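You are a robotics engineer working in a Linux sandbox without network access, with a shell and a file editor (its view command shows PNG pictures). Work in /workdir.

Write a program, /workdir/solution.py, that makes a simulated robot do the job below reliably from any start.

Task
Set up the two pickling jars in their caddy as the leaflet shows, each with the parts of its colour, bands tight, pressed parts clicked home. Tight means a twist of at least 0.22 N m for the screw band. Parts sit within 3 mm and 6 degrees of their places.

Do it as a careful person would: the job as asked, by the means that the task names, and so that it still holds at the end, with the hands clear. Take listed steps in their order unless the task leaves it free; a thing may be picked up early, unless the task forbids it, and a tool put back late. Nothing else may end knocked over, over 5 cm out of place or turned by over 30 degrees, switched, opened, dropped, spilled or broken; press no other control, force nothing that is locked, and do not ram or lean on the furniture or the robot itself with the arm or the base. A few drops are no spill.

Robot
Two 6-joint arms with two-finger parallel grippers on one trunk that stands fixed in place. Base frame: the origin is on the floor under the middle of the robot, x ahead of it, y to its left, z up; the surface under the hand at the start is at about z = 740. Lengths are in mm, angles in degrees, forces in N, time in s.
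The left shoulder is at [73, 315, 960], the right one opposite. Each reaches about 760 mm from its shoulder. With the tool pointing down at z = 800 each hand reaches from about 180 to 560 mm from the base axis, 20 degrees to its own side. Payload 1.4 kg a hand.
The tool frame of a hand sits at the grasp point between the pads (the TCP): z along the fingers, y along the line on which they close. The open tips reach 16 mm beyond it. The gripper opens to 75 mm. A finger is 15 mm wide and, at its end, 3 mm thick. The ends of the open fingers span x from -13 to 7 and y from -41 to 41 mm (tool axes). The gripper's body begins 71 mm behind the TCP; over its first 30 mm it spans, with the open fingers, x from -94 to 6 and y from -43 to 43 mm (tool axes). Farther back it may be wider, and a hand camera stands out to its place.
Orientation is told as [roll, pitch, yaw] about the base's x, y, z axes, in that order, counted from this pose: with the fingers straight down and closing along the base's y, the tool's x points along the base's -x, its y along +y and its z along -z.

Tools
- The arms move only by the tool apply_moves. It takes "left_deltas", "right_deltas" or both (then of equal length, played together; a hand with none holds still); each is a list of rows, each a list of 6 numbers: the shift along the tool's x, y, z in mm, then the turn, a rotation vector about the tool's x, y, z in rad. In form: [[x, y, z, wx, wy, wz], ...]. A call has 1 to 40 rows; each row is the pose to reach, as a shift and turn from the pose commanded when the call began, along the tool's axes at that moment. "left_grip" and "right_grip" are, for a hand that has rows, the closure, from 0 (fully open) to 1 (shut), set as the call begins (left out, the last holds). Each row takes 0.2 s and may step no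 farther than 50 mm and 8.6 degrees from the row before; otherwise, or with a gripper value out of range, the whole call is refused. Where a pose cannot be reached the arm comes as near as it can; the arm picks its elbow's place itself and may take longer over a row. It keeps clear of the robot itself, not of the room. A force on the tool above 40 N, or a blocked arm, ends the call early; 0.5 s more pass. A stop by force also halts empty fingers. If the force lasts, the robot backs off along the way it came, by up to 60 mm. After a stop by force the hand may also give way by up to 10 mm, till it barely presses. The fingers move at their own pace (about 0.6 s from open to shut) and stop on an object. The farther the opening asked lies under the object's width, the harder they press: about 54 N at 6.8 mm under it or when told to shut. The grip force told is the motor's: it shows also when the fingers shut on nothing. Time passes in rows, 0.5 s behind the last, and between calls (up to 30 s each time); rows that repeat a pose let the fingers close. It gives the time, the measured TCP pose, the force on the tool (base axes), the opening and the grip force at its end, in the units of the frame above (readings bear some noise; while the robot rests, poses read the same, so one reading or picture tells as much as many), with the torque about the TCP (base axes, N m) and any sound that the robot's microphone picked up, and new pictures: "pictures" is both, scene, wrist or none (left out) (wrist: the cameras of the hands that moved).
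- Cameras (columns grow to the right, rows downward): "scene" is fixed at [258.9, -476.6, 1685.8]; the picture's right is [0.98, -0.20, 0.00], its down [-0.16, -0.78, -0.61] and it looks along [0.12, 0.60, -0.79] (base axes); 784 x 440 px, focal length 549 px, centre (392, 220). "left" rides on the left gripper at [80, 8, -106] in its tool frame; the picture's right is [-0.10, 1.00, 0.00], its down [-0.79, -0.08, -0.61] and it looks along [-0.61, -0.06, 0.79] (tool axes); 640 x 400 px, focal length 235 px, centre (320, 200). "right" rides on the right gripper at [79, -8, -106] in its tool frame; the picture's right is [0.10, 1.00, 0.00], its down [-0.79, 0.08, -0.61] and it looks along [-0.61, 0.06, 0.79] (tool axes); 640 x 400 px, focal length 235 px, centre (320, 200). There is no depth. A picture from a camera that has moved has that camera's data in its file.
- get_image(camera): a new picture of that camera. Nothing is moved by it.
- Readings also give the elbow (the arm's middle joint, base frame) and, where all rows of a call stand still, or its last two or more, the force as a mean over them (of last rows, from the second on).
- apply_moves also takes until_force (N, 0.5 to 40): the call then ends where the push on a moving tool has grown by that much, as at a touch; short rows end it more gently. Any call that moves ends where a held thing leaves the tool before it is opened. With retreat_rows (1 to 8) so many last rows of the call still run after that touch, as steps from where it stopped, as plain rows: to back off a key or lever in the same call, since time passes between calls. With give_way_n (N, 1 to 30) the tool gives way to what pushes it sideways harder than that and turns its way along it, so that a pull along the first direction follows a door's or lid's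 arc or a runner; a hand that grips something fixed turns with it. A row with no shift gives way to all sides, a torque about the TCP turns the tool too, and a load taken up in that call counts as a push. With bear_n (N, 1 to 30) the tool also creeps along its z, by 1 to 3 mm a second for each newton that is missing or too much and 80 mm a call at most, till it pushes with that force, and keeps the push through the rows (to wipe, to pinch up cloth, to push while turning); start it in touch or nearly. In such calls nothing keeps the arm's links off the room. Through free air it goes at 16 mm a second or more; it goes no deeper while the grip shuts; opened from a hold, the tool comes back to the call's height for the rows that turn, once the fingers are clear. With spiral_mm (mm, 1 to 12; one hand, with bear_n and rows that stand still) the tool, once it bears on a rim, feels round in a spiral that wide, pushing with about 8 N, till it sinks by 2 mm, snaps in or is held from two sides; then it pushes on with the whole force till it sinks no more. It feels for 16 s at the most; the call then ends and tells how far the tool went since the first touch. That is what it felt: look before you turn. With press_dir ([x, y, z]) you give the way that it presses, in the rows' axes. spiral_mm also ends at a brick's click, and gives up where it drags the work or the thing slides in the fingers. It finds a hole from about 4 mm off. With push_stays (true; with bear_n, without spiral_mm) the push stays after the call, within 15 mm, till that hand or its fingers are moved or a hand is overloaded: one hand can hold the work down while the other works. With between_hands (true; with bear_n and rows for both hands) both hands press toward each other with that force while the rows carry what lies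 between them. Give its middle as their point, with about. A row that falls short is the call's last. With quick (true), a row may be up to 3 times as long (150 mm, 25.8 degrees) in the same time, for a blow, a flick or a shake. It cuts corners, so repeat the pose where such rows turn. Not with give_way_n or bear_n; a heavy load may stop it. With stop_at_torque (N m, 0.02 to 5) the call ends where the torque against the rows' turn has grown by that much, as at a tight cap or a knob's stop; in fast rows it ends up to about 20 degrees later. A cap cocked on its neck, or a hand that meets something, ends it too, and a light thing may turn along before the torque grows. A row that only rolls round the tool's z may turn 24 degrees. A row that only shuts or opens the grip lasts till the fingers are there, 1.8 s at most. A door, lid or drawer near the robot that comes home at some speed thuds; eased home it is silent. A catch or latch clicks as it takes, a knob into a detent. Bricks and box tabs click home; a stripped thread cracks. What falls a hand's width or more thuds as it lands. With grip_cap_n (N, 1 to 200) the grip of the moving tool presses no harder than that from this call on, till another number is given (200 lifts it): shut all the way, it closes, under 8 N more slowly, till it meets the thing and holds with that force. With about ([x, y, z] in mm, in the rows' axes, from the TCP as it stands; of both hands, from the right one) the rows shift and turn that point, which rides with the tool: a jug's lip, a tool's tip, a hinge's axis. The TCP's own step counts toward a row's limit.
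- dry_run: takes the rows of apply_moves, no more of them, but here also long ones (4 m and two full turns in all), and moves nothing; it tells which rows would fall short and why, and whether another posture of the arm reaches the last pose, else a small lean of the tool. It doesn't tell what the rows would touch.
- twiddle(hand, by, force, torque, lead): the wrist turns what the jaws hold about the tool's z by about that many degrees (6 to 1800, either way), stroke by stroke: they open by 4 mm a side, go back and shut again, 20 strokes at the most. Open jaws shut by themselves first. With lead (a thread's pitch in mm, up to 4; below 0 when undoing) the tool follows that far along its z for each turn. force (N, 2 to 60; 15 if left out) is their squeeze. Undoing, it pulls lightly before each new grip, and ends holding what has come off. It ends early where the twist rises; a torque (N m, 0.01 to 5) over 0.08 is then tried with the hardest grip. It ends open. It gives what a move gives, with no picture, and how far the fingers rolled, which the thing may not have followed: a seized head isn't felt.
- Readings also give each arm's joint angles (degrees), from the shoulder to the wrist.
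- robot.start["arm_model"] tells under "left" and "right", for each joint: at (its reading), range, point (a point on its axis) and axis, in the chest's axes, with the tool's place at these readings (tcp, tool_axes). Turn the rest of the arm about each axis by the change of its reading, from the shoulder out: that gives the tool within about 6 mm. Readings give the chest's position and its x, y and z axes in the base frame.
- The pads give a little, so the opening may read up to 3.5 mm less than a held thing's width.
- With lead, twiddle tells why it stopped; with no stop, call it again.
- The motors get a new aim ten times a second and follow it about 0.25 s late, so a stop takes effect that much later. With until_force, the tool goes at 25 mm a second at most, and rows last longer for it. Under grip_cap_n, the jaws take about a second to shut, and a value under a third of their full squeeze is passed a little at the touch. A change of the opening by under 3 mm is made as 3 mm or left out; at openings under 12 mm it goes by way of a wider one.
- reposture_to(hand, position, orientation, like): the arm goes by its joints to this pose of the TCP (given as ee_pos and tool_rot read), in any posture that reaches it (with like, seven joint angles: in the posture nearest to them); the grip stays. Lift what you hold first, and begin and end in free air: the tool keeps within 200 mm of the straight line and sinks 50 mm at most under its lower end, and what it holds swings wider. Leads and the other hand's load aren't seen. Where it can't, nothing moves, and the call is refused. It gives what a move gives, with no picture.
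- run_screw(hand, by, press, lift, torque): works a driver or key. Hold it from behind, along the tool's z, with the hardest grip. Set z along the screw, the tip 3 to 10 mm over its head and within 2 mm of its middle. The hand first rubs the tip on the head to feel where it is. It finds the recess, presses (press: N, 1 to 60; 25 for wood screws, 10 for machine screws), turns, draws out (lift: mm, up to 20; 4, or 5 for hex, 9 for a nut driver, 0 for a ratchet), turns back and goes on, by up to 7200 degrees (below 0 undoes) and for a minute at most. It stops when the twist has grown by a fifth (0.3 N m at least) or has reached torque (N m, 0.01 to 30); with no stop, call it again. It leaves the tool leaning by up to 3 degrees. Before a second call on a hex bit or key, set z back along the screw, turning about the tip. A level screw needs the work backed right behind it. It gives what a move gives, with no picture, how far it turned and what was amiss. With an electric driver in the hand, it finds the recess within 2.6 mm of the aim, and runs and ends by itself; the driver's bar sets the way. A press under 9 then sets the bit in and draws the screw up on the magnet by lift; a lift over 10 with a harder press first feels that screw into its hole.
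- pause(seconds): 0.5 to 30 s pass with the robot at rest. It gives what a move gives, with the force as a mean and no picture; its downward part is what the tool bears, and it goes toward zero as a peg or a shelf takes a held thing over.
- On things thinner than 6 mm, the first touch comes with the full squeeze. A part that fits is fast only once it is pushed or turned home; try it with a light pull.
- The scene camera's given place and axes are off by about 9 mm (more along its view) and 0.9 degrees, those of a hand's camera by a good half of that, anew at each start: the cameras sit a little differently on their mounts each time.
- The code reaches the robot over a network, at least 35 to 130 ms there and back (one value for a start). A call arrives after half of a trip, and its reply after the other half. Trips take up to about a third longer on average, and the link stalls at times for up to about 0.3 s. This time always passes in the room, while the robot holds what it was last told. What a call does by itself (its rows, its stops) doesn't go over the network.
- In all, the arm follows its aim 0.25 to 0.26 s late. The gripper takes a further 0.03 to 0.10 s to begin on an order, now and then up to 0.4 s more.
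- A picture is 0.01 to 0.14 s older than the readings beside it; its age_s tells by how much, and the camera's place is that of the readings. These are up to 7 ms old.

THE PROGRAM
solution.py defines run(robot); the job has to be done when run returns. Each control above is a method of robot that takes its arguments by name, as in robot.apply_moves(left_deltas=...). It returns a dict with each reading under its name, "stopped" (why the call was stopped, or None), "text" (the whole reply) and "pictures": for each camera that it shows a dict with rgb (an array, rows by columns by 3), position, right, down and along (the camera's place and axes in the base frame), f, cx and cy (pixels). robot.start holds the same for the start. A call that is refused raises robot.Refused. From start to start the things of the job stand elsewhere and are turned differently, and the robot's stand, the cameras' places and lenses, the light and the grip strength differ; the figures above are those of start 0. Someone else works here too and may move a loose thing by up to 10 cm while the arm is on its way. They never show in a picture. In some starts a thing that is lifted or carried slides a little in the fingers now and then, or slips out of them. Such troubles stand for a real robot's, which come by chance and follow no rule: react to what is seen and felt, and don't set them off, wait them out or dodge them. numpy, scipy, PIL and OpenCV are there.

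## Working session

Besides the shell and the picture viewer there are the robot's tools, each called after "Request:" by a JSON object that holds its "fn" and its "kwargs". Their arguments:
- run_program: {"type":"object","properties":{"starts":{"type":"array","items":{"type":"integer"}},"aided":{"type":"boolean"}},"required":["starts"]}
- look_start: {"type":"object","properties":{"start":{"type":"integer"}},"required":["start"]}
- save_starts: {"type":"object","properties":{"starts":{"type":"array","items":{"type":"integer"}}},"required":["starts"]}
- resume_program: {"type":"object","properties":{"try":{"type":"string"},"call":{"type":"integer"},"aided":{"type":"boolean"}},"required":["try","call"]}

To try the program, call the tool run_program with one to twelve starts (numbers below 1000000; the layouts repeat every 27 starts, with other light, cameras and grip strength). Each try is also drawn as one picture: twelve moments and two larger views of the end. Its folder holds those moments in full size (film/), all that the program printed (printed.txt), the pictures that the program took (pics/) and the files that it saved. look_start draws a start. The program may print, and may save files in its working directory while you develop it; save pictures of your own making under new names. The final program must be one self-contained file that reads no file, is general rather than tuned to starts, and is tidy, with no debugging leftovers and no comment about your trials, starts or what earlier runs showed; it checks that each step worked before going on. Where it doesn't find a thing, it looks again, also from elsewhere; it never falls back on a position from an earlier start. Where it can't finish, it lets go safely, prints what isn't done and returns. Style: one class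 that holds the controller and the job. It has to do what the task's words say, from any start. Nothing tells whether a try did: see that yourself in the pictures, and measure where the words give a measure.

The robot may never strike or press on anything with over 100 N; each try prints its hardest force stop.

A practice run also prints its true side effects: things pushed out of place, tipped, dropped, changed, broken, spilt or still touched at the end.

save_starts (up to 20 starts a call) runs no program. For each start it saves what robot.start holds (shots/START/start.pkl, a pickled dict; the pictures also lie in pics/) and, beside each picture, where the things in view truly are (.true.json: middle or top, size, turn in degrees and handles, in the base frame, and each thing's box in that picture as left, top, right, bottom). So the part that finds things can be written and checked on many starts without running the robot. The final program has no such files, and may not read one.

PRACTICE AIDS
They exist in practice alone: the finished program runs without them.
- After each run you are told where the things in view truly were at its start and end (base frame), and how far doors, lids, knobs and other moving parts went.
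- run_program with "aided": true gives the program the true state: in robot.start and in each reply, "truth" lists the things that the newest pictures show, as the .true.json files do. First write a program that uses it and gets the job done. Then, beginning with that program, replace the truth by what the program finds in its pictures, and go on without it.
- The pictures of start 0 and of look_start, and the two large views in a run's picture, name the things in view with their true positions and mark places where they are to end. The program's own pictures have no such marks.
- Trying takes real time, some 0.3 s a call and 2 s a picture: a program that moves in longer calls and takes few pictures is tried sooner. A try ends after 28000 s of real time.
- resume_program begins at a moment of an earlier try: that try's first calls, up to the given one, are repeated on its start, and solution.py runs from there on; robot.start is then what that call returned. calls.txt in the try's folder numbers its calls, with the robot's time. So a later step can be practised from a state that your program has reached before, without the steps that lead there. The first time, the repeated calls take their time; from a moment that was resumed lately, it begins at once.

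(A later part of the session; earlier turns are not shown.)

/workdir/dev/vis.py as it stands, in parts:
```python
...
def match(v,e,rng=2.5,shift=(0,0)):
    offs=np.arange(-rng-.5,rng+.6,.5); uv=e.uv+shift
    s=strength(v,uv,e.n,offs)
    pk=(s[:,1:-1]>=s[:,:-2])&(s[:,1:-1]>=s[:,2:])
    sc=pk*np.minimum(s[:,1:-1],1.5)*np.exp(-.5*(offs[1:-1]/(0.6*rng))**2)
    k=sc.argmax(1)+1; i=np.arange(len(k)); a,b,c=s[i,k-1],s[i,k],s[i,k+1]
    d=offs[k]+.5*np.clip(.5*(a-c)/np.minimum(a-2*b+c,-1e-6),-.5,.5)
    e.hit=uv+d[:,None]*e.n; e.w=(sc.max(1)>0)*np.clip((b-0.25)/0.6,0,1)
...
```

```bash
cd /workdir/dev; awk '/== ..cap/{p=1} p' ../runs/043_start104/log.txt | grep -E "look|press|leave|==|plan|\[[0-9]+\] " | cut -c1-200 | head -70; ls ../runs/043_start104/pics | head -3;  ls ../runs/043_start104/film
```

```text
== o.cap at call 680 t 1054.4 real 50564
 plan o.cap right cost 1.9 [ 572. -348.  760.] yaw 0 lean -20 -> seat [ 540. -183.  929.] yaw 6 lean -20 (0.1s)
   look 683: o.cap(103,0.88,0.76)
   look 686: o.cap(121,0.65,0.75)
   look 692: o.cap(121,0.56,0.62)
 plan o.cap right cost 1.8 held -> seat [ 540. -182.  928.] yaw 6 lean -20 (0.0s)
   look 694: o.airlock(105,0.54,0.83) o.cap(121,0.78,0.65) off [ 0.8 -1.4 30.2] tilt 0.5
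   look 701: o.lid(27,1.00,0.74) o.band(155,0.86,0.88) o.airlock(95,0.60,0.89) o.cap(121,0.74,0.64) off [-0.9  0.6 11.1] tilt 0.2
   look 706: o.lid(26,1.00,0.57) o.airlock(99,0.62,0.88) o.cap(121,0.74,0.62) off [ 0.4  0.6 14.2] tilt 0.2
   [716] heard: snap
  press [710-718] off [-0.1 -0.1  0.2] tilt 0.2 F [-0.9 -0.2  1.7] Mz 0.01 w 37.8
   look 722: o.airlock(75,0.55,0.92) o.cap(105,0.96,0.66)
  leave [718-722]  F [-1.8 -0.9 -1.4] Mz -0.01 w 48.8
== o.cap at call 722 t 1107.8 real 50656
== p.cap at call 722 t 1107.8 real 50656
 plan p.cap left cost 5.6 [629. 240. 759.] yaw 0 lean -40 -> seat [528. -43. 928.] yaw -43 lean -40 (0.0s)
   look 726: p.cap(112,0.96,0.70)
   look 729: p.cap(122,0.89,0.59)
   look 736: p.cap(123,0.65,0.43)
 plan p.cap left cost 3.4 held -> seat [528. -44. 928.] yaw -43 lean -41 (0.0s)
   look 738: p.grommet(15,1.00,0.74) p.airlock(127,0.62,0.76) p.cap(122,0.50,0.53) off [ 0.1  0.9 24.7] tilt 0.8
   look 744: p.lid!(40,1.00,0.33) p.grommet(19,1.00,0.59) p.airlock(112,0.60,0.81) p.cap(124,0.49,0.50) off [-0.9  0.7 12.8] tilt 0.6
   look 747: p.lid!(40,1.00,0.33) p.grommet(19,1.00,0.64) p.airlock(115,0.60,0.74) p.cap(124,0.49,0.44) off [-0.6 -0.5 13.3] tilt 0.2
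   [757] heard: snap
   [758] heard: pop
   [766] stopped in row 13 (left hand): the arm was blocked; the commanded pose is now the measured one
MISHAP [766] p.cap: stopped in row 13 (left hand): the arm was blocked; the commanded pose is now the measured one ['g', 'press', 'send']
   look 774: p.grommet(19,1.00,0.78) p.airlock(99,0.60,0.76) p.cap(122,0.74,0.49)
  leave [770-774]  F [-2.4  1.5 -0.3] Mz 0.04 w 49.1
== p.cap at call 774 t 1181.3 real 50797
 plan p.cap right cost 4.5 [529. -51. 929.] yaw 18 lean -30 -> seat [528. -51. 929.] yaw 33 lean -30 (0.1s)
   look 778: p.airlock(79,0.55,0.89) p.cap(105,1.00,0.72)
   look 781: p.lid(36,1.00,0.53) p.band(172,0.90,0.85) p.grommet(14,1.00,0.79) p.airlock(97,0.65,0.81) p.cap(121,0.95,0.63)
  press [789-806] off [ 1.3  0.8 -1.3] tilt 2.2 F [-1.8 -1.4  1.8] Mz -0.03 w 37.8
   look 810: p.airlock(87,0.57,0.87) p.cap(112,1.00,0.73)
  leave [806-810]  F [-2.2 -1.6 -1.2] Mz 0.0 w 49.1
== p.cap at call 810 t 1237.5 real 50933
 plan p.cap right cost 4.1 [528. -51. 930.] yaw 33 lean -30 -> seat [528. -51. 929.] yaw 34 lean -30 (0.1s)
   look 813: p.airlock(80,0.57,0.84) p.cap(112,1.00,0.73)
   look 816: p.lid(36,1.00,0.48) p.band(172,0.91,0.85) p.grommet(14,1.00,0.87) p.airlock(99,0.68,0.86) p.cap(122,1.00,0.63)
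  press [818-835] off [ 1.6 -0.3  0.1] tilt 2.1 F [-0.8 -0.1  0. ] Mz 0.0 w 37.8
   look 839: p.airlock(88,0.54,0.85) p.cap(112,1.00,0.75)
  leave [835-839]  F [-2.2 -1.9 -0.4] Mz -0.03 w 48.8
== p.cap at call 839 t 1276.6 real 51066
 plan p.cap right cost 4.1 [529. -49. 929.] yaw 18 lean -30 -> seat [528. -51. 929.] yaw 35 lean -30 (0.1s)
   look 842: p.airlock(88,0.58,0.82) p.cap(112,1.00,0.72)
   look 844: p.lid!(36,1.00,0.27) p.band(171,0.91,0.85) p.grommet(14,1.00,0.87) p.airlock(97,0.66,0.78) p.cap(121,0.92,0.63)
  press [852-869] off [ 2.7 -0.3  1.9] tilt 2.2 F [-0.4  0.4  0.1] Mz -0.01 w 37.8
   look 873: p.airlock(89,0.57,0.90) p.cap(112,1.00,0.73)
  leave [869-873]  F [-2.3 -1.4 -1.9] Mz 0.0 w 49.1
== p.cap at call 873 t 1319.4 real 51181
 plan p.cap right cost 4.1 [528. -50. 930.] yaw 18 lean -30 -> seat [528. -51. 929.] yaw 35 lean -30 (0.1s)
   look 876: p.airlock(89,0.59,0.71) p.cap(112,1.00,0.71)
   look 878: p.lid(36,1.00,0.43) p.band(171,0.90,0.88) p.grommet(14,1.00,0.77) p.airlock(99,0.69,0.74) p.cap(121,0.95,0.63)
  press [880-897] off [3.  1.2 1.5] tilt 2.6 F [0.  0.1 3.6] Mz 0.03 w 37.8
   look 901: p.airlock(88,0.57,0.89) p.cap(112,1.00,0.73)
  leave [897-901]  F [-2.6 -1.9 -0.9] Mz 0.02 w 49.1
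== p.cap at call 901 t 1355.9 real 51303
 plan p.cap right cost 4.1 [529. -51. 930.] yaw 33 lean -30 -> seat [529. -51. 929.] yaw 35 lean -30 (0.1s)
   look 904: p.airlock(86,0.56,0.83) p.cap(112,1.00,0.76)
   look 907: p.lid(36,1.00,0.51) p.band(172,0.91,0.86) p.grommet(14,1.00,0.85) p.airlock(98,0.68,0.89) p.cap(122,1.00,0.64)
  press [915-932] off [ 1.4 -1.  -0.6] tilt 2.2 F [-1.4 -0.4  1.8] Mz 0.0 w 38.2
   look 936: p.airlock(89,0.54,0.84) p.cap(112,1.00,0.74)
  leave [932-936]  F [-2.7 -1.7  0.1] Mz -0.03 w 49.1
== p.cap at call 936 t 1400.7 real 51459
 plan p.cap right cost 4.1 [529. -49. 929.] yaw 17 lean -30 -> seat [529. -51. 929.] yaw 35 lean -30 (0.1s)
   look 939: p.airlock(87,0.56,0.76) p.cap(112,1.00,0.74)
   look 941: p.lid(36,1.00,0.43) p.band(173,0.90,0.85) p.grommet(14,1.00,0.47) p.airlock(96,0.64,0.77) p.cap(121,0.94,0.64)
  press [949-966] off [ 2.1 -0.7  1.2] tilt 2.6 F [0.3 1.2 3. ] Mz 0.0 w 37.8
   look 970: p.airlock(90,0.57,0.74) p.cap(112,1.00,0.71)
000_left.json
000_left.png
000_right.json
00_0s.png
01_60s.png
02_155s.png
03_218s.png
04_340s.png
05_544s.png
06_840s.png
07_1104s.png
08_1360s.png
09_1591s.png
10_1957s.png
11_2387s.png
```

```bash
cd /workdir/dev; awk '/== p.cap at call 936/{p=1} p' ../runs/043_start104/log.txt | grep -E "press|leave|==|plan|\[[0-9]+\] |DONE" | cut -c1-200 | head -70; sed -n '/== p.cap at call 722/,/== p.cap at call 810/p' ../runs/043_start104/log.txt | cut -c1-200 | tail -50; grep -c "heard: pop" ../runs/04[13]_*/log.txt
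```

```text
== p.cap at call 936 t 1400.7 real 51459
 plan p.cap right cost 4.1 [529. -49. 929.] yaw 17 lean -30 -> seat [529. -51. 929.] yaw 35 lean -30 (0.1s)
  press [949-966] off [ 2.1 -0.7  1.2] tilt 2.6 F [0.3 1.2 3. ] Mz 0.0 w 37.8
  leave [966-970]  F [-0.6 -0.4 -1. ] Mz -0.01 w 48.8
== p.cap at call 970 t 1443.4 real 51594
 plan p.cap right cost 4.1 [528. -50. 930.] yaw 17 lean -30 -> seat [529. -51. 929.] yaw 35 lean -30 (0.1s)
  press [983-1000] off [ 2.1 -0.1  0.1] tilt 2.6 F [1.7 0.7 2.9] Mz -0.01 w 37.8
  leave [1000-1004]  F [-2.5 -1.2 -1.3] Mz 0.01 w 48.8
== p.cap at call 1004 t 1485.8 real 51721
 plan p.cap right cost 4.1 [529. -49. 929.] yaw 17 lean -30 -> seat [529. -51. 929.] yaw 34 lean -30 (0.1s)
  press [1018-1035] off [ 2.  -0.6  0.2] tilt 1.9 F [0.9 0.6 1.2] Mz -0.03 w 37.8
  leave [1035-1039]  F [-1.5 -1.8 -1.2] Mz 0.01 w 48.8
== p.cap at call 1039 t 1529.6 real 51849
 plan p.cap right cost 4.1 [529. -51. 929.] yaw 31 lean -30 -> seat [529. -51. 929.] yaw 34 lean -30 (0.1s)
  press [1052-1069] off [ 1.2 -0.2 -0.1] tilt 2.2 F [ 0.3 -0.3  2.5] Mz -0.01 w 38.2
  leave [1069-1073]  F [-4.3 -1.7 -1.5] Mz -0.03 w 49.1
== p.cap at call 1073 t 1573.6 real 51974
 plan p.cap right cost 4.1 [530. -50. 929.] yaw 31 lean -30 -> seat [529. -51. 929.] yaw 34 lean -30 (0.1s)
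  press [1086-1103] off [ 2.4  0.4 -3.3] tilt 1.9 F [-0.1 -0.6  1.7] Mz 0.02 w 38.2
  leave [1103-1107]  F [-2.4 -1.  -0.4] Mz 0.01 w 49.1
== p.cap at call 1107 t 1616.1 real 52095
 plan p.cap right cost 4.0 [529. -50. 929.] yaw 30 lean -30 -> seat [529. -51. 929.] yaw 34 lean -30 (0.1s)
  press [1115-1132] off [1.4 0.1 1. ] tilt 2.2 F [0.  0.  2.1] Mz 0.01 w 37.8
  leave [1132-1136]  F [-1.3 -1.1 -0.8] Mz -0.01 w 48.8
== p.cap at call 1136 t 1654.1 real 52222
 plan p.cap right cost 4.0 [529. -50. 930.] yaw 29 lean -30 -> seat [529. -51. 929.] yaw 34 lean -30 (0.1s)
  press [1149-1166] off [ 1.8 -0.4  0.3] tilt 2.2 F [-2.6 -1.5  1.1] Mz 0.01 w 38.2
  leave [1166-1170]  F [-2.3 -1.8 -0.8] Mz -0.04 w 49.1
== p.cap at call 1170 t 1696.2 real 52363
 plan p.cap right cost 4.0 [529. -50. 930.] yaw 29 lean -30 -> seat [529. -51. 929.] yaw 34 lean -30 (0.1s)
  press [1183-1200] off [ 0.3 -0.  -0.7] tilt 2.0 F [-0.2  0.8  0.5] Mz -0.01 w 37.8
  leave [1200-1204]  F [ 0.1 -0.3 -0.4] Mz -0.03 w 49.1
== p.cap at call 1204 t 1738.9 real 52487
 plan p.cap right cost 4.0 [529. -50. 929.] yaw 28 lean -30 -> seat [529. -51. 929.] yaw 35 lean -30 (0.1s)
  press [1217-1234] off [ 1.9 -0.5 -0.7] tilt 1.2 F [-2.2 -1.   2. ] Mz 0.02 w 38.2
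  leave [1234-1238]  F [-2.1 -1.1 -0.9] Mz -0.04 w 49.1
== p.cap at call 1238 t 1781.0 real 52605
 plan p.cap right cost 4.1 [530. -50. 929.] yaw 28 lean -30 -> seat [529. -51. 929.] yaw 35 lean -30 (0.1s)
  press [1252-1269] off [ 1.8 -0.9 -0.8] tilt 1.4 F [-1.5 -1.   2.6] Mz 0.01 w 38.2
  leave [1269-1273]  F [-2.5 -1.4 -0.3] Mz -0.01 w 49.1
== p.cap at call 1273 t 1823.2 real 52730
 plan p.cap right cost 4.1 [530. -50. 929.] yaw 28 lean -30 -> seat [530. -51. 929.] yaw 35 lean -30 (0.1s)
  press [1286-1303] off [ 1.5  0.4 -0.1] tilt 1.0 F [-0.1 -0.7  1.3] Mz 0.0 w 37.8
  leave [1303-1307]  F [-3.2 -1.9 -1.7] Mz 0.0 w 49.1
== p.cap at call 1307 t 1865.2 real 52853
 plan p.cap right cost 4.0 [530. -50. 929.] yaw 27 lean -30 -> seat [530. -51. 929.] yaw 35 lean -30 (0.1s)
  press [1320-1337] off [ 2.1 -0.1 -0. ] tilt 0.8 F [ 1.8 -0.2  1.5] Mz 0.01 w 38.2
  leave [1337-1341]  F [-3.3 -0.8 -0.8] Mz 0.03 w 49.1
== p.cap at call 1341 t 1907.6 real 52974
 plan p.cap right cost 4.0 [530. -49. 929.] yaw 27 lean -30 -> seat [530. -51. 929.] yaw 35 lean -30 (0.1s)
   [1369] stopped in row 9 (right hand): the arm was blocked; the commanded pose is now the measured one
MISHAP [1369] p.cap: stopped in row 9 (right hand): the arm was blocked; the commanded pose is now the measured one ['g', 'press', 'send']
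  leave [1373-1377]  F [-2.7 -1.9 -0.8] Mz 0.0 w 48.8
== p.cap at call 1377 t 1950.7 real 53094
 plan p.cap right cost 5.7 [531. -51. 929.] yaw 56 lean -30 -> seat [530. -51. 929.] yaw 50 lean -30 (0.1s)
  press [1390-1407] off [-0.5 -0.1 -0.9] tilt 0.2 F [-1.3 -1.4  0.5] Mz -0.05 w 37.8
  leave [1407-1411]  F [-3.7 -2.  -1. ] Mz 0.0 w 48.8
== p.cap at call 1411 t 1993.6 real 53209
 plan p.cap right cost 5.6 [530. -52. 929.] yaw 56 lean -30 -> seat [530. -52. 929.] yaw 50 lean -30 (0.1s)
  press [1424-1441] off [-0.5  0.2  0.5] tilt 0.1 F [ 0.2  0.  -0.9] Mz -0.01 w 37.8
  leave [1441-1445]  F [-2.6 -1.  -0.9] Mz 0.03 w 48.8
== p.cap at call 1445 t 2033.9 real 53318
 plan p.cap right cost 5.6 [531. -52. 929.] yaw 56 lean -30 -> seat [531. -52. 929.] yaw 50 lean -30 (0.1s)
  press [1455-1472] off [-0.5 -0.   0.3] tilt 0.2 F [1.  0.9 6.4] Mz -0.03 w 37.4
  leave [1472-1476]  F [-1.9 -0.7 -0.9] Mz -0.02 w 48.4
== p.cap at call 1476 t 2071.8 real 53419
 plan p.cap right cost 5.8 [531. -52. 930.] yaw 56 lean -30 -> seat [531. -52. 929.] yaw 50 lean -30 (0.1s)
  press [1483-1500] off [0.2 0.9 1. ] tilt 0.6 F [2.4 1.6 1.2] Mz 0.03 w 37.4
  leave [1500-1504]  F [-2.1 -1.3 -0.9] Mz 0.0 w 48.8
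== p.cap at call 1504 t 2107.5 real 53540
  settle [729-732] 1.0 0.9 6  F [-1.   0.2  0. ] Mz -0.01 w 55.0
  close_on [729-734]  F [-0.  -0.3  0.3] Mz 0.0 w 37.8
    glide 735 miss [-2.15  0.52 -5.96] 0.5 F [-0.3 -0.8  0.1]
   look 736: p.cap(123,0.65,0.43)
 plan p.cap left cost 3.4 held -> seat [528. -44. 928.] yaw -43 lean -41 (0.0s)
   look 738: p.grommet(15,1.00,0.74) p.airlock(127,0.62,0.76) p.cap(122,0.50,0.53) off [ 0.1  0.9 24.7] tilt 0.8
    glide 739 miss [-0.92  0.96 -2.25] 0.4 F [ 3.1 -1.5  0.3]
  settle [738-739] 2 4 off [-0.3  1.4 17.7] tilt 0.4 F [ 3.1 -1.5  0.3] Mz -0.01 w 37.8
    glide 740 miss [-1.35  0.58 -2.08] 0.3 F [ 2.4 -0.7 -0.4]
    glide 741 miss [-1.19  0.27 -1.97] 0.3 F [-1.5  0.6 -0.9]
    glide 742 miss [-0.93  0.43 -1.51] 0.2 F [-1.4  1.1 -1.2]
    glide 743 miss [-0.89  0.25 -1.46] 0.2 F [-1.   0.6 -0.6]
  settle [739-743] 0.7 1.5 off [-0.6  0.8 13. ] tilt 0.2 F [-1.   0.6 -0.6] Mz 0.01 w 37.8
   look 744: p.lid!(40,1.00,0.33) p.grommet(19,1.00,0.59) p.airlock(112,0.60,0.81) p.cap(124,0.49,0.50) off [-0.9  0.7 12.8] tilt 0.6
    glide 745 miss [-0.18 -0.83  0.03] 0.2 F [ 2.  -0.5  0.9]
    glide 746 miss [-0.06 -0.63 -0.88] 0.1 F [ 3.3 -2.1  1.2]
  settle [744-746] 0.7 1.5 off [-0.4 -0.5 13.6] tilt 0.1 F [ 3.3 -2.1  1.2] Mz -0.01 w 37.8
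   look 747: p.lid!(40,1.00,0.33) p.grommet(19,1.00,0.64) p.airlock(115,0.60,0.74) p.cap(124,0.49,0.44) off [-0.6 -0.5 13.3] tilt 0.2
    glide 748 miss [-0.08 -0.33  0.37] 0.1 F [ 1.3 -0.4  0. ]
    glide 749 miss [ 0.21 -0.55  0.62] 0.1 F [ 0.  -0.7 -0.6]
  bear [749-751] 4 off [-0.3 -0.6  1. ] tilt 0.4 F [-2.1  1.3  0.5] Mz 0.04 w 37.8
  insert [736-751] off [-0.3 -0.6  1. ] tilt 0.4 F [-2.1  1.3  0.5] Mz 0.04 w 37.8
   [757] heard: snap
   [758] heard: pop
   [766] stopped in row 13 (left hand): the arm was blocked; the commanded pose is now the measured one
MISHAP [766] p.cap: stopped in row 13 (left hand): the arm was blocked; the commanded pose is now the measured one ['g', 'press', 'send']
    glide 773 miss [-0.26  0.12 -2.81] 0.3 F [-2.4  1.5 -0.3]
   look 774: p.grommet(19,1.00,0.78) p.airlock(99,0.60,0.76) p.cap(122,0.74,0.49)
  leave [770-774]  F [-2.4  1.5 -0.3] Mz 0.04 w 49.1
  recover [766-774]  F [-2.4  1.5 -0.3] Mz 0.04 w 49.1
== p.cap at call 774 t 1181.3 real 50797
 plan p.cap right cost 4.5 [529. -51. 929.] yaw 18 lean -30 -> seat [528. -51. 929.] yaw 33 lean -30 (0.1s)
   look 778: p.airlock(79,0.55,0.89) p.cap(105,1.00,0.72)
    glide 779 miss [ 1.06  0.17 -4.96] 0.5 F [ 3.5  1.9 -0.1]
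  settle [778-779] 3 10  F [ 3.5  1.9 -0.1] Mz 0.0 w 48.8
    glide 780 miss [ 0.29  0.77 -5.77] 0.7 F [2.5 2.2 0.6]
   look 781: p.lid(36,1.00,0.53) p.band(172,0.90,0.85) p.grommet(14,1.00,0.79) p.airlock(97,0.65,0.81) p.cap(121,0.95,0.63)
    glide 782 miss [-0.02  0.29 -6.95] 1.1 F [1.9 0.9 0.3]
    glide 783 miss [ 0.43  0.44 -5.95] 0.7 F [ 1.   1.2 -0.2]
    glide 784 miss [ 0.25  0.3  -5.67] 0.4 F [3.  0.8 0.4]
    glide 785 miss [-1.15 -0.61 -5.5 ] 0.8 F [-1.1  0.  -0.6]
    glide 786 miss [ 0.47  0.07 -3.05] 0.3 F [-1.8 -1.2 -0.2]
    glide 787 miss [ 0.28  0.36 -2.88] 0.3 F [ 1.3 -0.3  0.3]
  settle [781-787] 1.0 0.9 6  F [ 1.3 -0.3  0.3] Mz -0.03 w 48.8
  close_on [781-789] off [ 0.4 -0.4  1.1] tilt 0.6 F [-0.8 -0.4 -0.2] Mz -0.01 w 38.2
  press [789-806] off [ 1.3  0.8 -1.3] tilt 2.2 F [-1.8 -1.4  1.8] Mz -0.03 w 37.8
    glide 809 miss [1.04 0.89 0.65] 0.2 F [-2.2 -1.6 -1.2]
   look 810: p.airlock(87,0.57,0.87) p.cap(112,1.00,0.73)
  leave [806-810]  F [-2.2 -1.6 -1.2] Mz 0.0 w 49.1
== p.cap at call 810 t 1237.5 real 50933
../runs/041_start100/log.txt:0
../runs/041_start101/log.txt:1
../runs/041_start102/log.txt:0
../runs/041_start91/log.txt:0
../runs/041_start92/log.txt:0
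../runs/041_start93/log.txt:0
../runs/041_start94/log.txt:0
../runs/041_start95/log.txt:0
../runs/041_start96/log.txt:0
../runs/041_start97/log.txt:0
../runs/041_start98/log.txt:0
../runs/041_start99/log.txt:4
../runs/043_start103/log.txt:0
../runs/043_start104/log.txt:1
../runs/043_start105/log.txt:0
../runs/043_start106/log.txt:0
../runs/043_start107/log.txt:0
../runs/043_start108/log.txt:0
../runs/043_start109/log.txt:0
../runs/043_start110/log.txt:0
../runs/043_start111/log.txt:0
../runs/043_start112/log.txt:0
../runs/043_start118/log.txt:0
../runs/043_start126/log.txt:0
```

```bash
cd /workdir/dev; awk '/== p.cap at call 1504/{p=1} p' ../runs/043_start104/log.txt | grep -E "press|leave|==|plan|\[[0-9]+\] |DONE" | cut -c1-200 | head -70; for r in 041_start101 041_start99; do echo $r; grep -E "heard|press|DONE ..(grommet|airlock|cap)|plan ..(grommet|airlock|cap).*held" ../runs/$r/log.txt | cut -c1-170| head -50; done; sed -n '750,770p' ../runs/043_start104/calls.txt | cut -c1-200
```

```text
== p.cap at call 1504 t 2107.5 real 53540
 plan p.cap right cost 5.7 [531. -51. 930.] yaw 56 lean -30 -> seat [531. -51. 929.] yaw 50 lean -30 (0.1s)
  press [1517-1534] off [-0.2  0.6  0.2] tilt 0.4 F [-0.9 -1.1 -0.7] Mz 0.0 w 37.8
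  leave [1534-1538]  F [-0.7  0.   0.3] Mz -0.03 w 48.8
== p.cap at call 1538 t 2147.4 real 53668
 plan p.cap right cost 5.6 [531. -52. 929.] yaw 56 lean -30 -> seat [531. -52. 929.] yaw 50 lean -30 (0.1s)
  press [1548-1565] off [-1.   0.4 -0.8] tilt 0.3 F [-0.9  0.3 -0.3] Mz 0.02 w 37.4
  leave [1565-1569]  F [-3.2 -1.6 -1.1] Mz 0.0 w 48.4
== p.cap at call 1569 t 2185.2 real 53773
 plan p.cap right cost 5.6 [530. -52. 929.] yaw 56 lean -30 -> seat [530. -52. 929.] yaw 50 lean -30 (0.1s)
  press [1576-1593] off [-0.   1.5  2.1] tilt 0.5 F [-1.  -0.8 -0.5] Mz 0.01 w 37.4
  leave [1593-1597]  F [-0.7 -1.  -0.1] Mz -0.01 w 48.8
== p.cap at call 1597 t 2220.1 real 53879
 plan p.cap right cost 5.7 [531. -51. 930.] yaw 56 lean -30 -> seat [530. -52. 929.] yaw 49 lean -30 (0.1s)
  press [1604-1621] off [-0.4 -0.1 -1.9] tilt 0.5 F [0.4 0.4 1.5] Mz -0.01 w 37.4
  leave [1621-1625]  F [-2.8 -1.3 -0.7] Mz 0.02 w 48.8
== p.cap at call 1625 t 2255.9 real 53993
 plan p.cap right cost 5.7 [530. -52. 929.] yaw 55 lean -30 -> seat [530. -52. 929.] yaw 49 lean -30 (0.1s)
  press [1638-1655] off [-0.  -0.   0.7] tilt 0.5 F [-0.4 -0.8  0.1] Mz -0.01 w 37.8
  leave [1655-1659]  F [-1.5 -1.3 -0.6] Mz 0.03 w 48.8
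== p.cap at call 1659 t 2296.7 real 54107
 plan p.cap right cost 5.8 [530. -52. 929.] yaw 55 lean -30 -> seat [530. -52. 929.] yaw 49 lean -30 (0.1s)
   [1687] heard: snap
  press [1672-1689] off [ 0.3  0.1 -0.3] tilt 0.5 F [0.6 0.6 1.3] Mz 0.02 w 37.4
  leave [1689-1693]  F [-2.6 -0.5 -1.3] Mz -0.03 w 48.4
== p.cap at call 1693 t 2336.8 real 54214
 DONE p.cap [0.  0.2 0.4] tilt 0.2 
== .tamper at call 1693 t 2336.8 real 54214
 plan .tamper right cost 2.3 [ 303. -189.  851.] yaw 45 lean -25 -> seat [ 535. -115.  850.] yaw 5 lean -25 (0.1s)
 plan .tamper right cost 2.1 held -> seat [ 536. -115.  849.] yaw 5 lean -24 (0.0s)
  leave [1722-1726]  F [-0.2 -0.7 -0.7] Mz -0.02 w 32.0
== .tamper at call 1726 t 2379.0 real 54269
 DONE .tamper [ 0.7 -0.7  0.8] tilt 0.5 
== end at call 1727 t 2386.8 real 54273
041_start101
 plan o.grommet right cost 2.5 held -> seat [452.  24. 884.] yaw 42 lean -20 (0.0s)
  press [663-680] off [ 0.6  1.5 -1.2] tilt 1.0 F [-0.9 -0.8  0.7] Mz 0.02 w 21.0
   [705] heard: snap
  press [699-707] off [-0.3 -0.  -0.6] tilt 0.2 F [-1.5  0.4  0.1] Mz 0.01 w 19.9
 DONE o.grommet [-0.5  0.4  0.2] tilt 0.2 
 plan p.grommet right cost 2.4 held -> seat [ 451. -110.  883.] yaw 26 lean -11 (0.0s)
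   [734] heard: snap
  press [731-736] off [-0.1  0.1 -0.8] tilt 0.1 F [0.2 0.7 0.7] Mz 0.0 w 20.8
 DONE p.grommet [-0.3  0.2 -0.3] tilt 0.5 
 plan o.airlock right cost 8.4 held -> RELAY [312.  67. 762.] yaw 59 lean -40 (4.8s)
 plan o.airlock left cost 1.4 held -> seat [462.  30. 903.] yaw -34 lean -64 (0.0s)
   [805] heard: pop
   [811] heard: snap | stopped in row 11 (left hand): the arm was blocked; the commanded pose is now the measured one
MISHAP [811] o.airlock: stopped in row 11 (left hand): the arm was blocked; the commanded pose is now the measured one ['g', 'press', 'send']
   [834] heard: snap
  press [828-836] off [-0.1  0.6  0.8] tilt 0.5 F [-0.8 -0.1 -0.3] Mz 0.0 w 31.9
 DONE o.airlock [-0.2  0.7  0.2] tilt 0.8 
 plan p.airlock left cost 3.1 held -> seat [ 445. -103.  900.] yaw -34 lean -79 (0.0s)
   [900] heard: snap
  press [891-902] off [ 0.3  1.4 -1.4] tilt 1.5 F [-0.1  0.8  1.7] Mz -0.03 w 31.8
 DONE p.airlock [-0.7  0.1  0.3] tilt 0.6 
 DONE o.grommet [ 0.   0.2 -0.4] tilt 0.1 
 plan o.cap right cost 1.7 held -> seat [451.  27. 928.] yaw 46 lean -20 (0.0s)
   [1002] heard: snap
  press [999-1004] off [ 0.5 -1.   0.1] tilt 0.2 F [1.  1.  2.1] Mz -0.01 w 37.6
 DONE o.cap [-0.1 -0.5  1.4] tilt 0.3 
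 plan p.cap right cost 1.2 held -> seat [ 448. -110.  928.] yaw 26 lean -20 (0.0s)
   [1045] heard: snap
  press [1039-1047] off [1.2 0.4 1.3] tilt 0.3 F [0.7 0.8 2.4] Mz -0.02 w 37.9
 DONE p.cap [0.3 0.8 0.1] tilt 0.4 
041_start99
 plan p.grommet left cost 2.5 held -> seat [479. -69. 886.] yaw -35 lean -31 (0.0s)
   [460] heard: snap
  press [457-462] off [ 1.9  0.1 -2.1] tilt 0.5 F [ 0.2  0.2 -0.7] Mz -0.02 w 21.0
 DONE p.grommet [ 0.8 -0.5 -1.6] tilt 0.5 
 plan o.grommet right cost 2.4 held -> seat [ 469. -209.  883.] yaw 10 lean -10 (0.0s)
   [494] heard: snap
  press [488-496] off [ 0.6  0.  -0.9] tilt 0.2 F [ 0.2 -0.4  0. ] Mz 0.01 w 20.4
 DONE o.grommet [0.2 0.  0.1] tilt 0.7 
 plan p.airlock left cost 7.5 held -> RELAY [ 281. -129.  765.] yaw -93 lean -9 (5.9s)
 plan p.airlock right cost 1.3 held -> seat [476. -76. 904.] yaw 25 lean -61 (0.0s)
   [560] heard: snap
   [561] heard: pop
MISHAP [563] p.airlock: stopped in row 13 (right hand): the arm was blocked; the commanded pose is now the measured one ['g', 'press', 'send']
 plan p.airlock right cost 2.1 held -> seat [479. -79. 904.] yaw 55 lean -59 (0.0s)
   [580] heard: snap
   [581] heard: pop
   [583] heard: snap
   [584] heard: pop
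   [586] heard: snap
   [587] heard: pop
   [589] heard: snap
  press [574-591] off [-1.5 -2.1  0.1] tilt 1.5 F [-0.4 -0.6  1.3] Mz -0.03 w 31.9
 DONE p.airlock [-0.3  0.5  0.4] tilt 0.5 
 plan o.airlock right cost 7.5 held -> RELAY [259. 169. 765.] yaw 87 lean -9 (6.9s)
   [621] heard: thud
750 1147.7 s apply_moves
751 1149.1 s apply_moves
752 1150.3 s apply_moves
753 1151.2 s apply_moves
754 1153.6 s apply_moves
755 1154.7 s apply_moves
756 1155.9 s apply_moves
757 1158.2 s apply_moves
758 1159.3 s apply_moves
759 1160.6 s apply_moves
760 1163.3 s apply_moves
761 1164.5 s apply_moves
762 1165.7 s apply_moves
763 1168.5 s apply_moves
764 1169.8 s apply_moves
765 1170.9 s apply_moves
766 1174.0 s apply_moves
767 1174.8 s reposture_to
768 1175.9 s apply_moves
769 1177.1 s apply_moves
770 1178.1 s apply_moves
```

```bash
cd /workdir/dev; cat > presses.py <<'E'
import re,glob,sys
for f in sorted(glob.glob('/workdir/runs/04[1-9]_*/log.txt')+glob.glob('/workdir/runs/0[5-9]?_*/log.txt')):
    if len(sys.argv)>1 and not any(a in f for a in sys.argv[1:]): continue
    cur=None; out={}; 
    for l in open(f):
        m=re.match(r'== (\S+) at call',l)
        if m: cur=m.group(1)
        m=re.match(r'\s+press \[(\d+)-(\d+)\]',l)
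        if m: out.setdefault(cur,[]).append(str((int(m.group(2))-int(m.group(1))-2)//3))
        if 'heard: pop' in l or 'pop' in l and 'heard' in l: out.setdefault(cur,[]).append('P')
        if 'MISHAP' in l and "'press'" in l: out.setdefault(cur,[]).append('B')
    print(f.split('/')[3][:13],' '.join(f"{k[:3]}:{''.join(v)}" for k,v in out.items()))
E
python presses.py
```

```text
041_start100 p.g:2 o.g:2 p.a:2 o.a:2 p.c:2 o.c:2
041_start101 o.g:52 p.g:1 o.a:PB2 p.a:3 o.c:1 p.c:2
041_start102 p.g:2 o.g:52 p.a:3 o.a:3 p.c:2 o.c:2
041_start91 
041_start92 o.g:2 p.g:1 o.a:3 p.a:2 o.c:2 p.c:2
041_start93 o.g:1 p.g:1 p.a:3 o.a:3 o.c:1 p.c:2
041_start94 p.g:1 o.g:52 p.a:2 o.a:3 p.c:1 o.c:P2
041_start95 o.g:2 p.g:2 o.a:3 p.a:2 o.c:2 p.c:2
041_start96 p.g:B52 o.g:552 p.a:2 o.a:2 p.c:2 o.c:2
041_start97 o.g:1 p.g:4 o.a:3 p.a:3 o.c:2 p.c:2
041_start98 p.g:51 o.g:2 p.a:3 o.a:3 p.c:2 o.c:2
041_start99 p.g:1 o.g:2 p.a:PBPPP5
042_start101 
043_start103 p.g:1 o.g:3 p.a:3 o.a:3 p.c:1 o.c:2
043_start104 o.g:2 p.g:3 o.a:3 p.a:2 o.c:2 p.c:PB55555555555555555B5555555555
043_start105 p.g:51 o.g:1 p.a:3 o.a:2 p.c:2 o.c:2
043_start106 p.g:BBB3 o.g:2 p.a:B o.a:2 p.c:2 o.c:2
043_start107 p.g:1 o.g:2 p.a:2 o.a:2
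043_start108 p.g:2 o.g:2 p.a:3 o.a:2 p.c:2 o.c:2
043_start109 p.g:2 o.g:2 p.a:3 o.a:2
043_start110 p.g:3 o.g:4 p.a:3 o.a:2 p.c:2 o.c:2
043_start111 o.g:2 p.g:52 o.a:3 p.a:3 o.c:2 p.c:2
043_start112 o.g:2 p.g:2 o.a:2 p.a:3 o.c:2 p.c:2
043_start118 
043_start126 p.g:2 o.g:52 p.a:2 o.a:2
044_start118 
```

```bash
cd /workdir/dev; ls ../runs/043_start104/look_16* | head -20 | xargs -n1 basename | tr '\n' ' '; W=380 python zoom.py p.airlock 55 043_start104:680 747 774 781 1693 2>&1 | tail -3
```

```text
look_1600.pkl look_1602.pkl look_161.pkl look_1625.pkl look_1628.pkl look_1630.pkl look_1659.pkl look_166.pkl look_1662.pkl look_1664.pkl look_1693.pkl look_1696.pkl look_1698.pkl 
```

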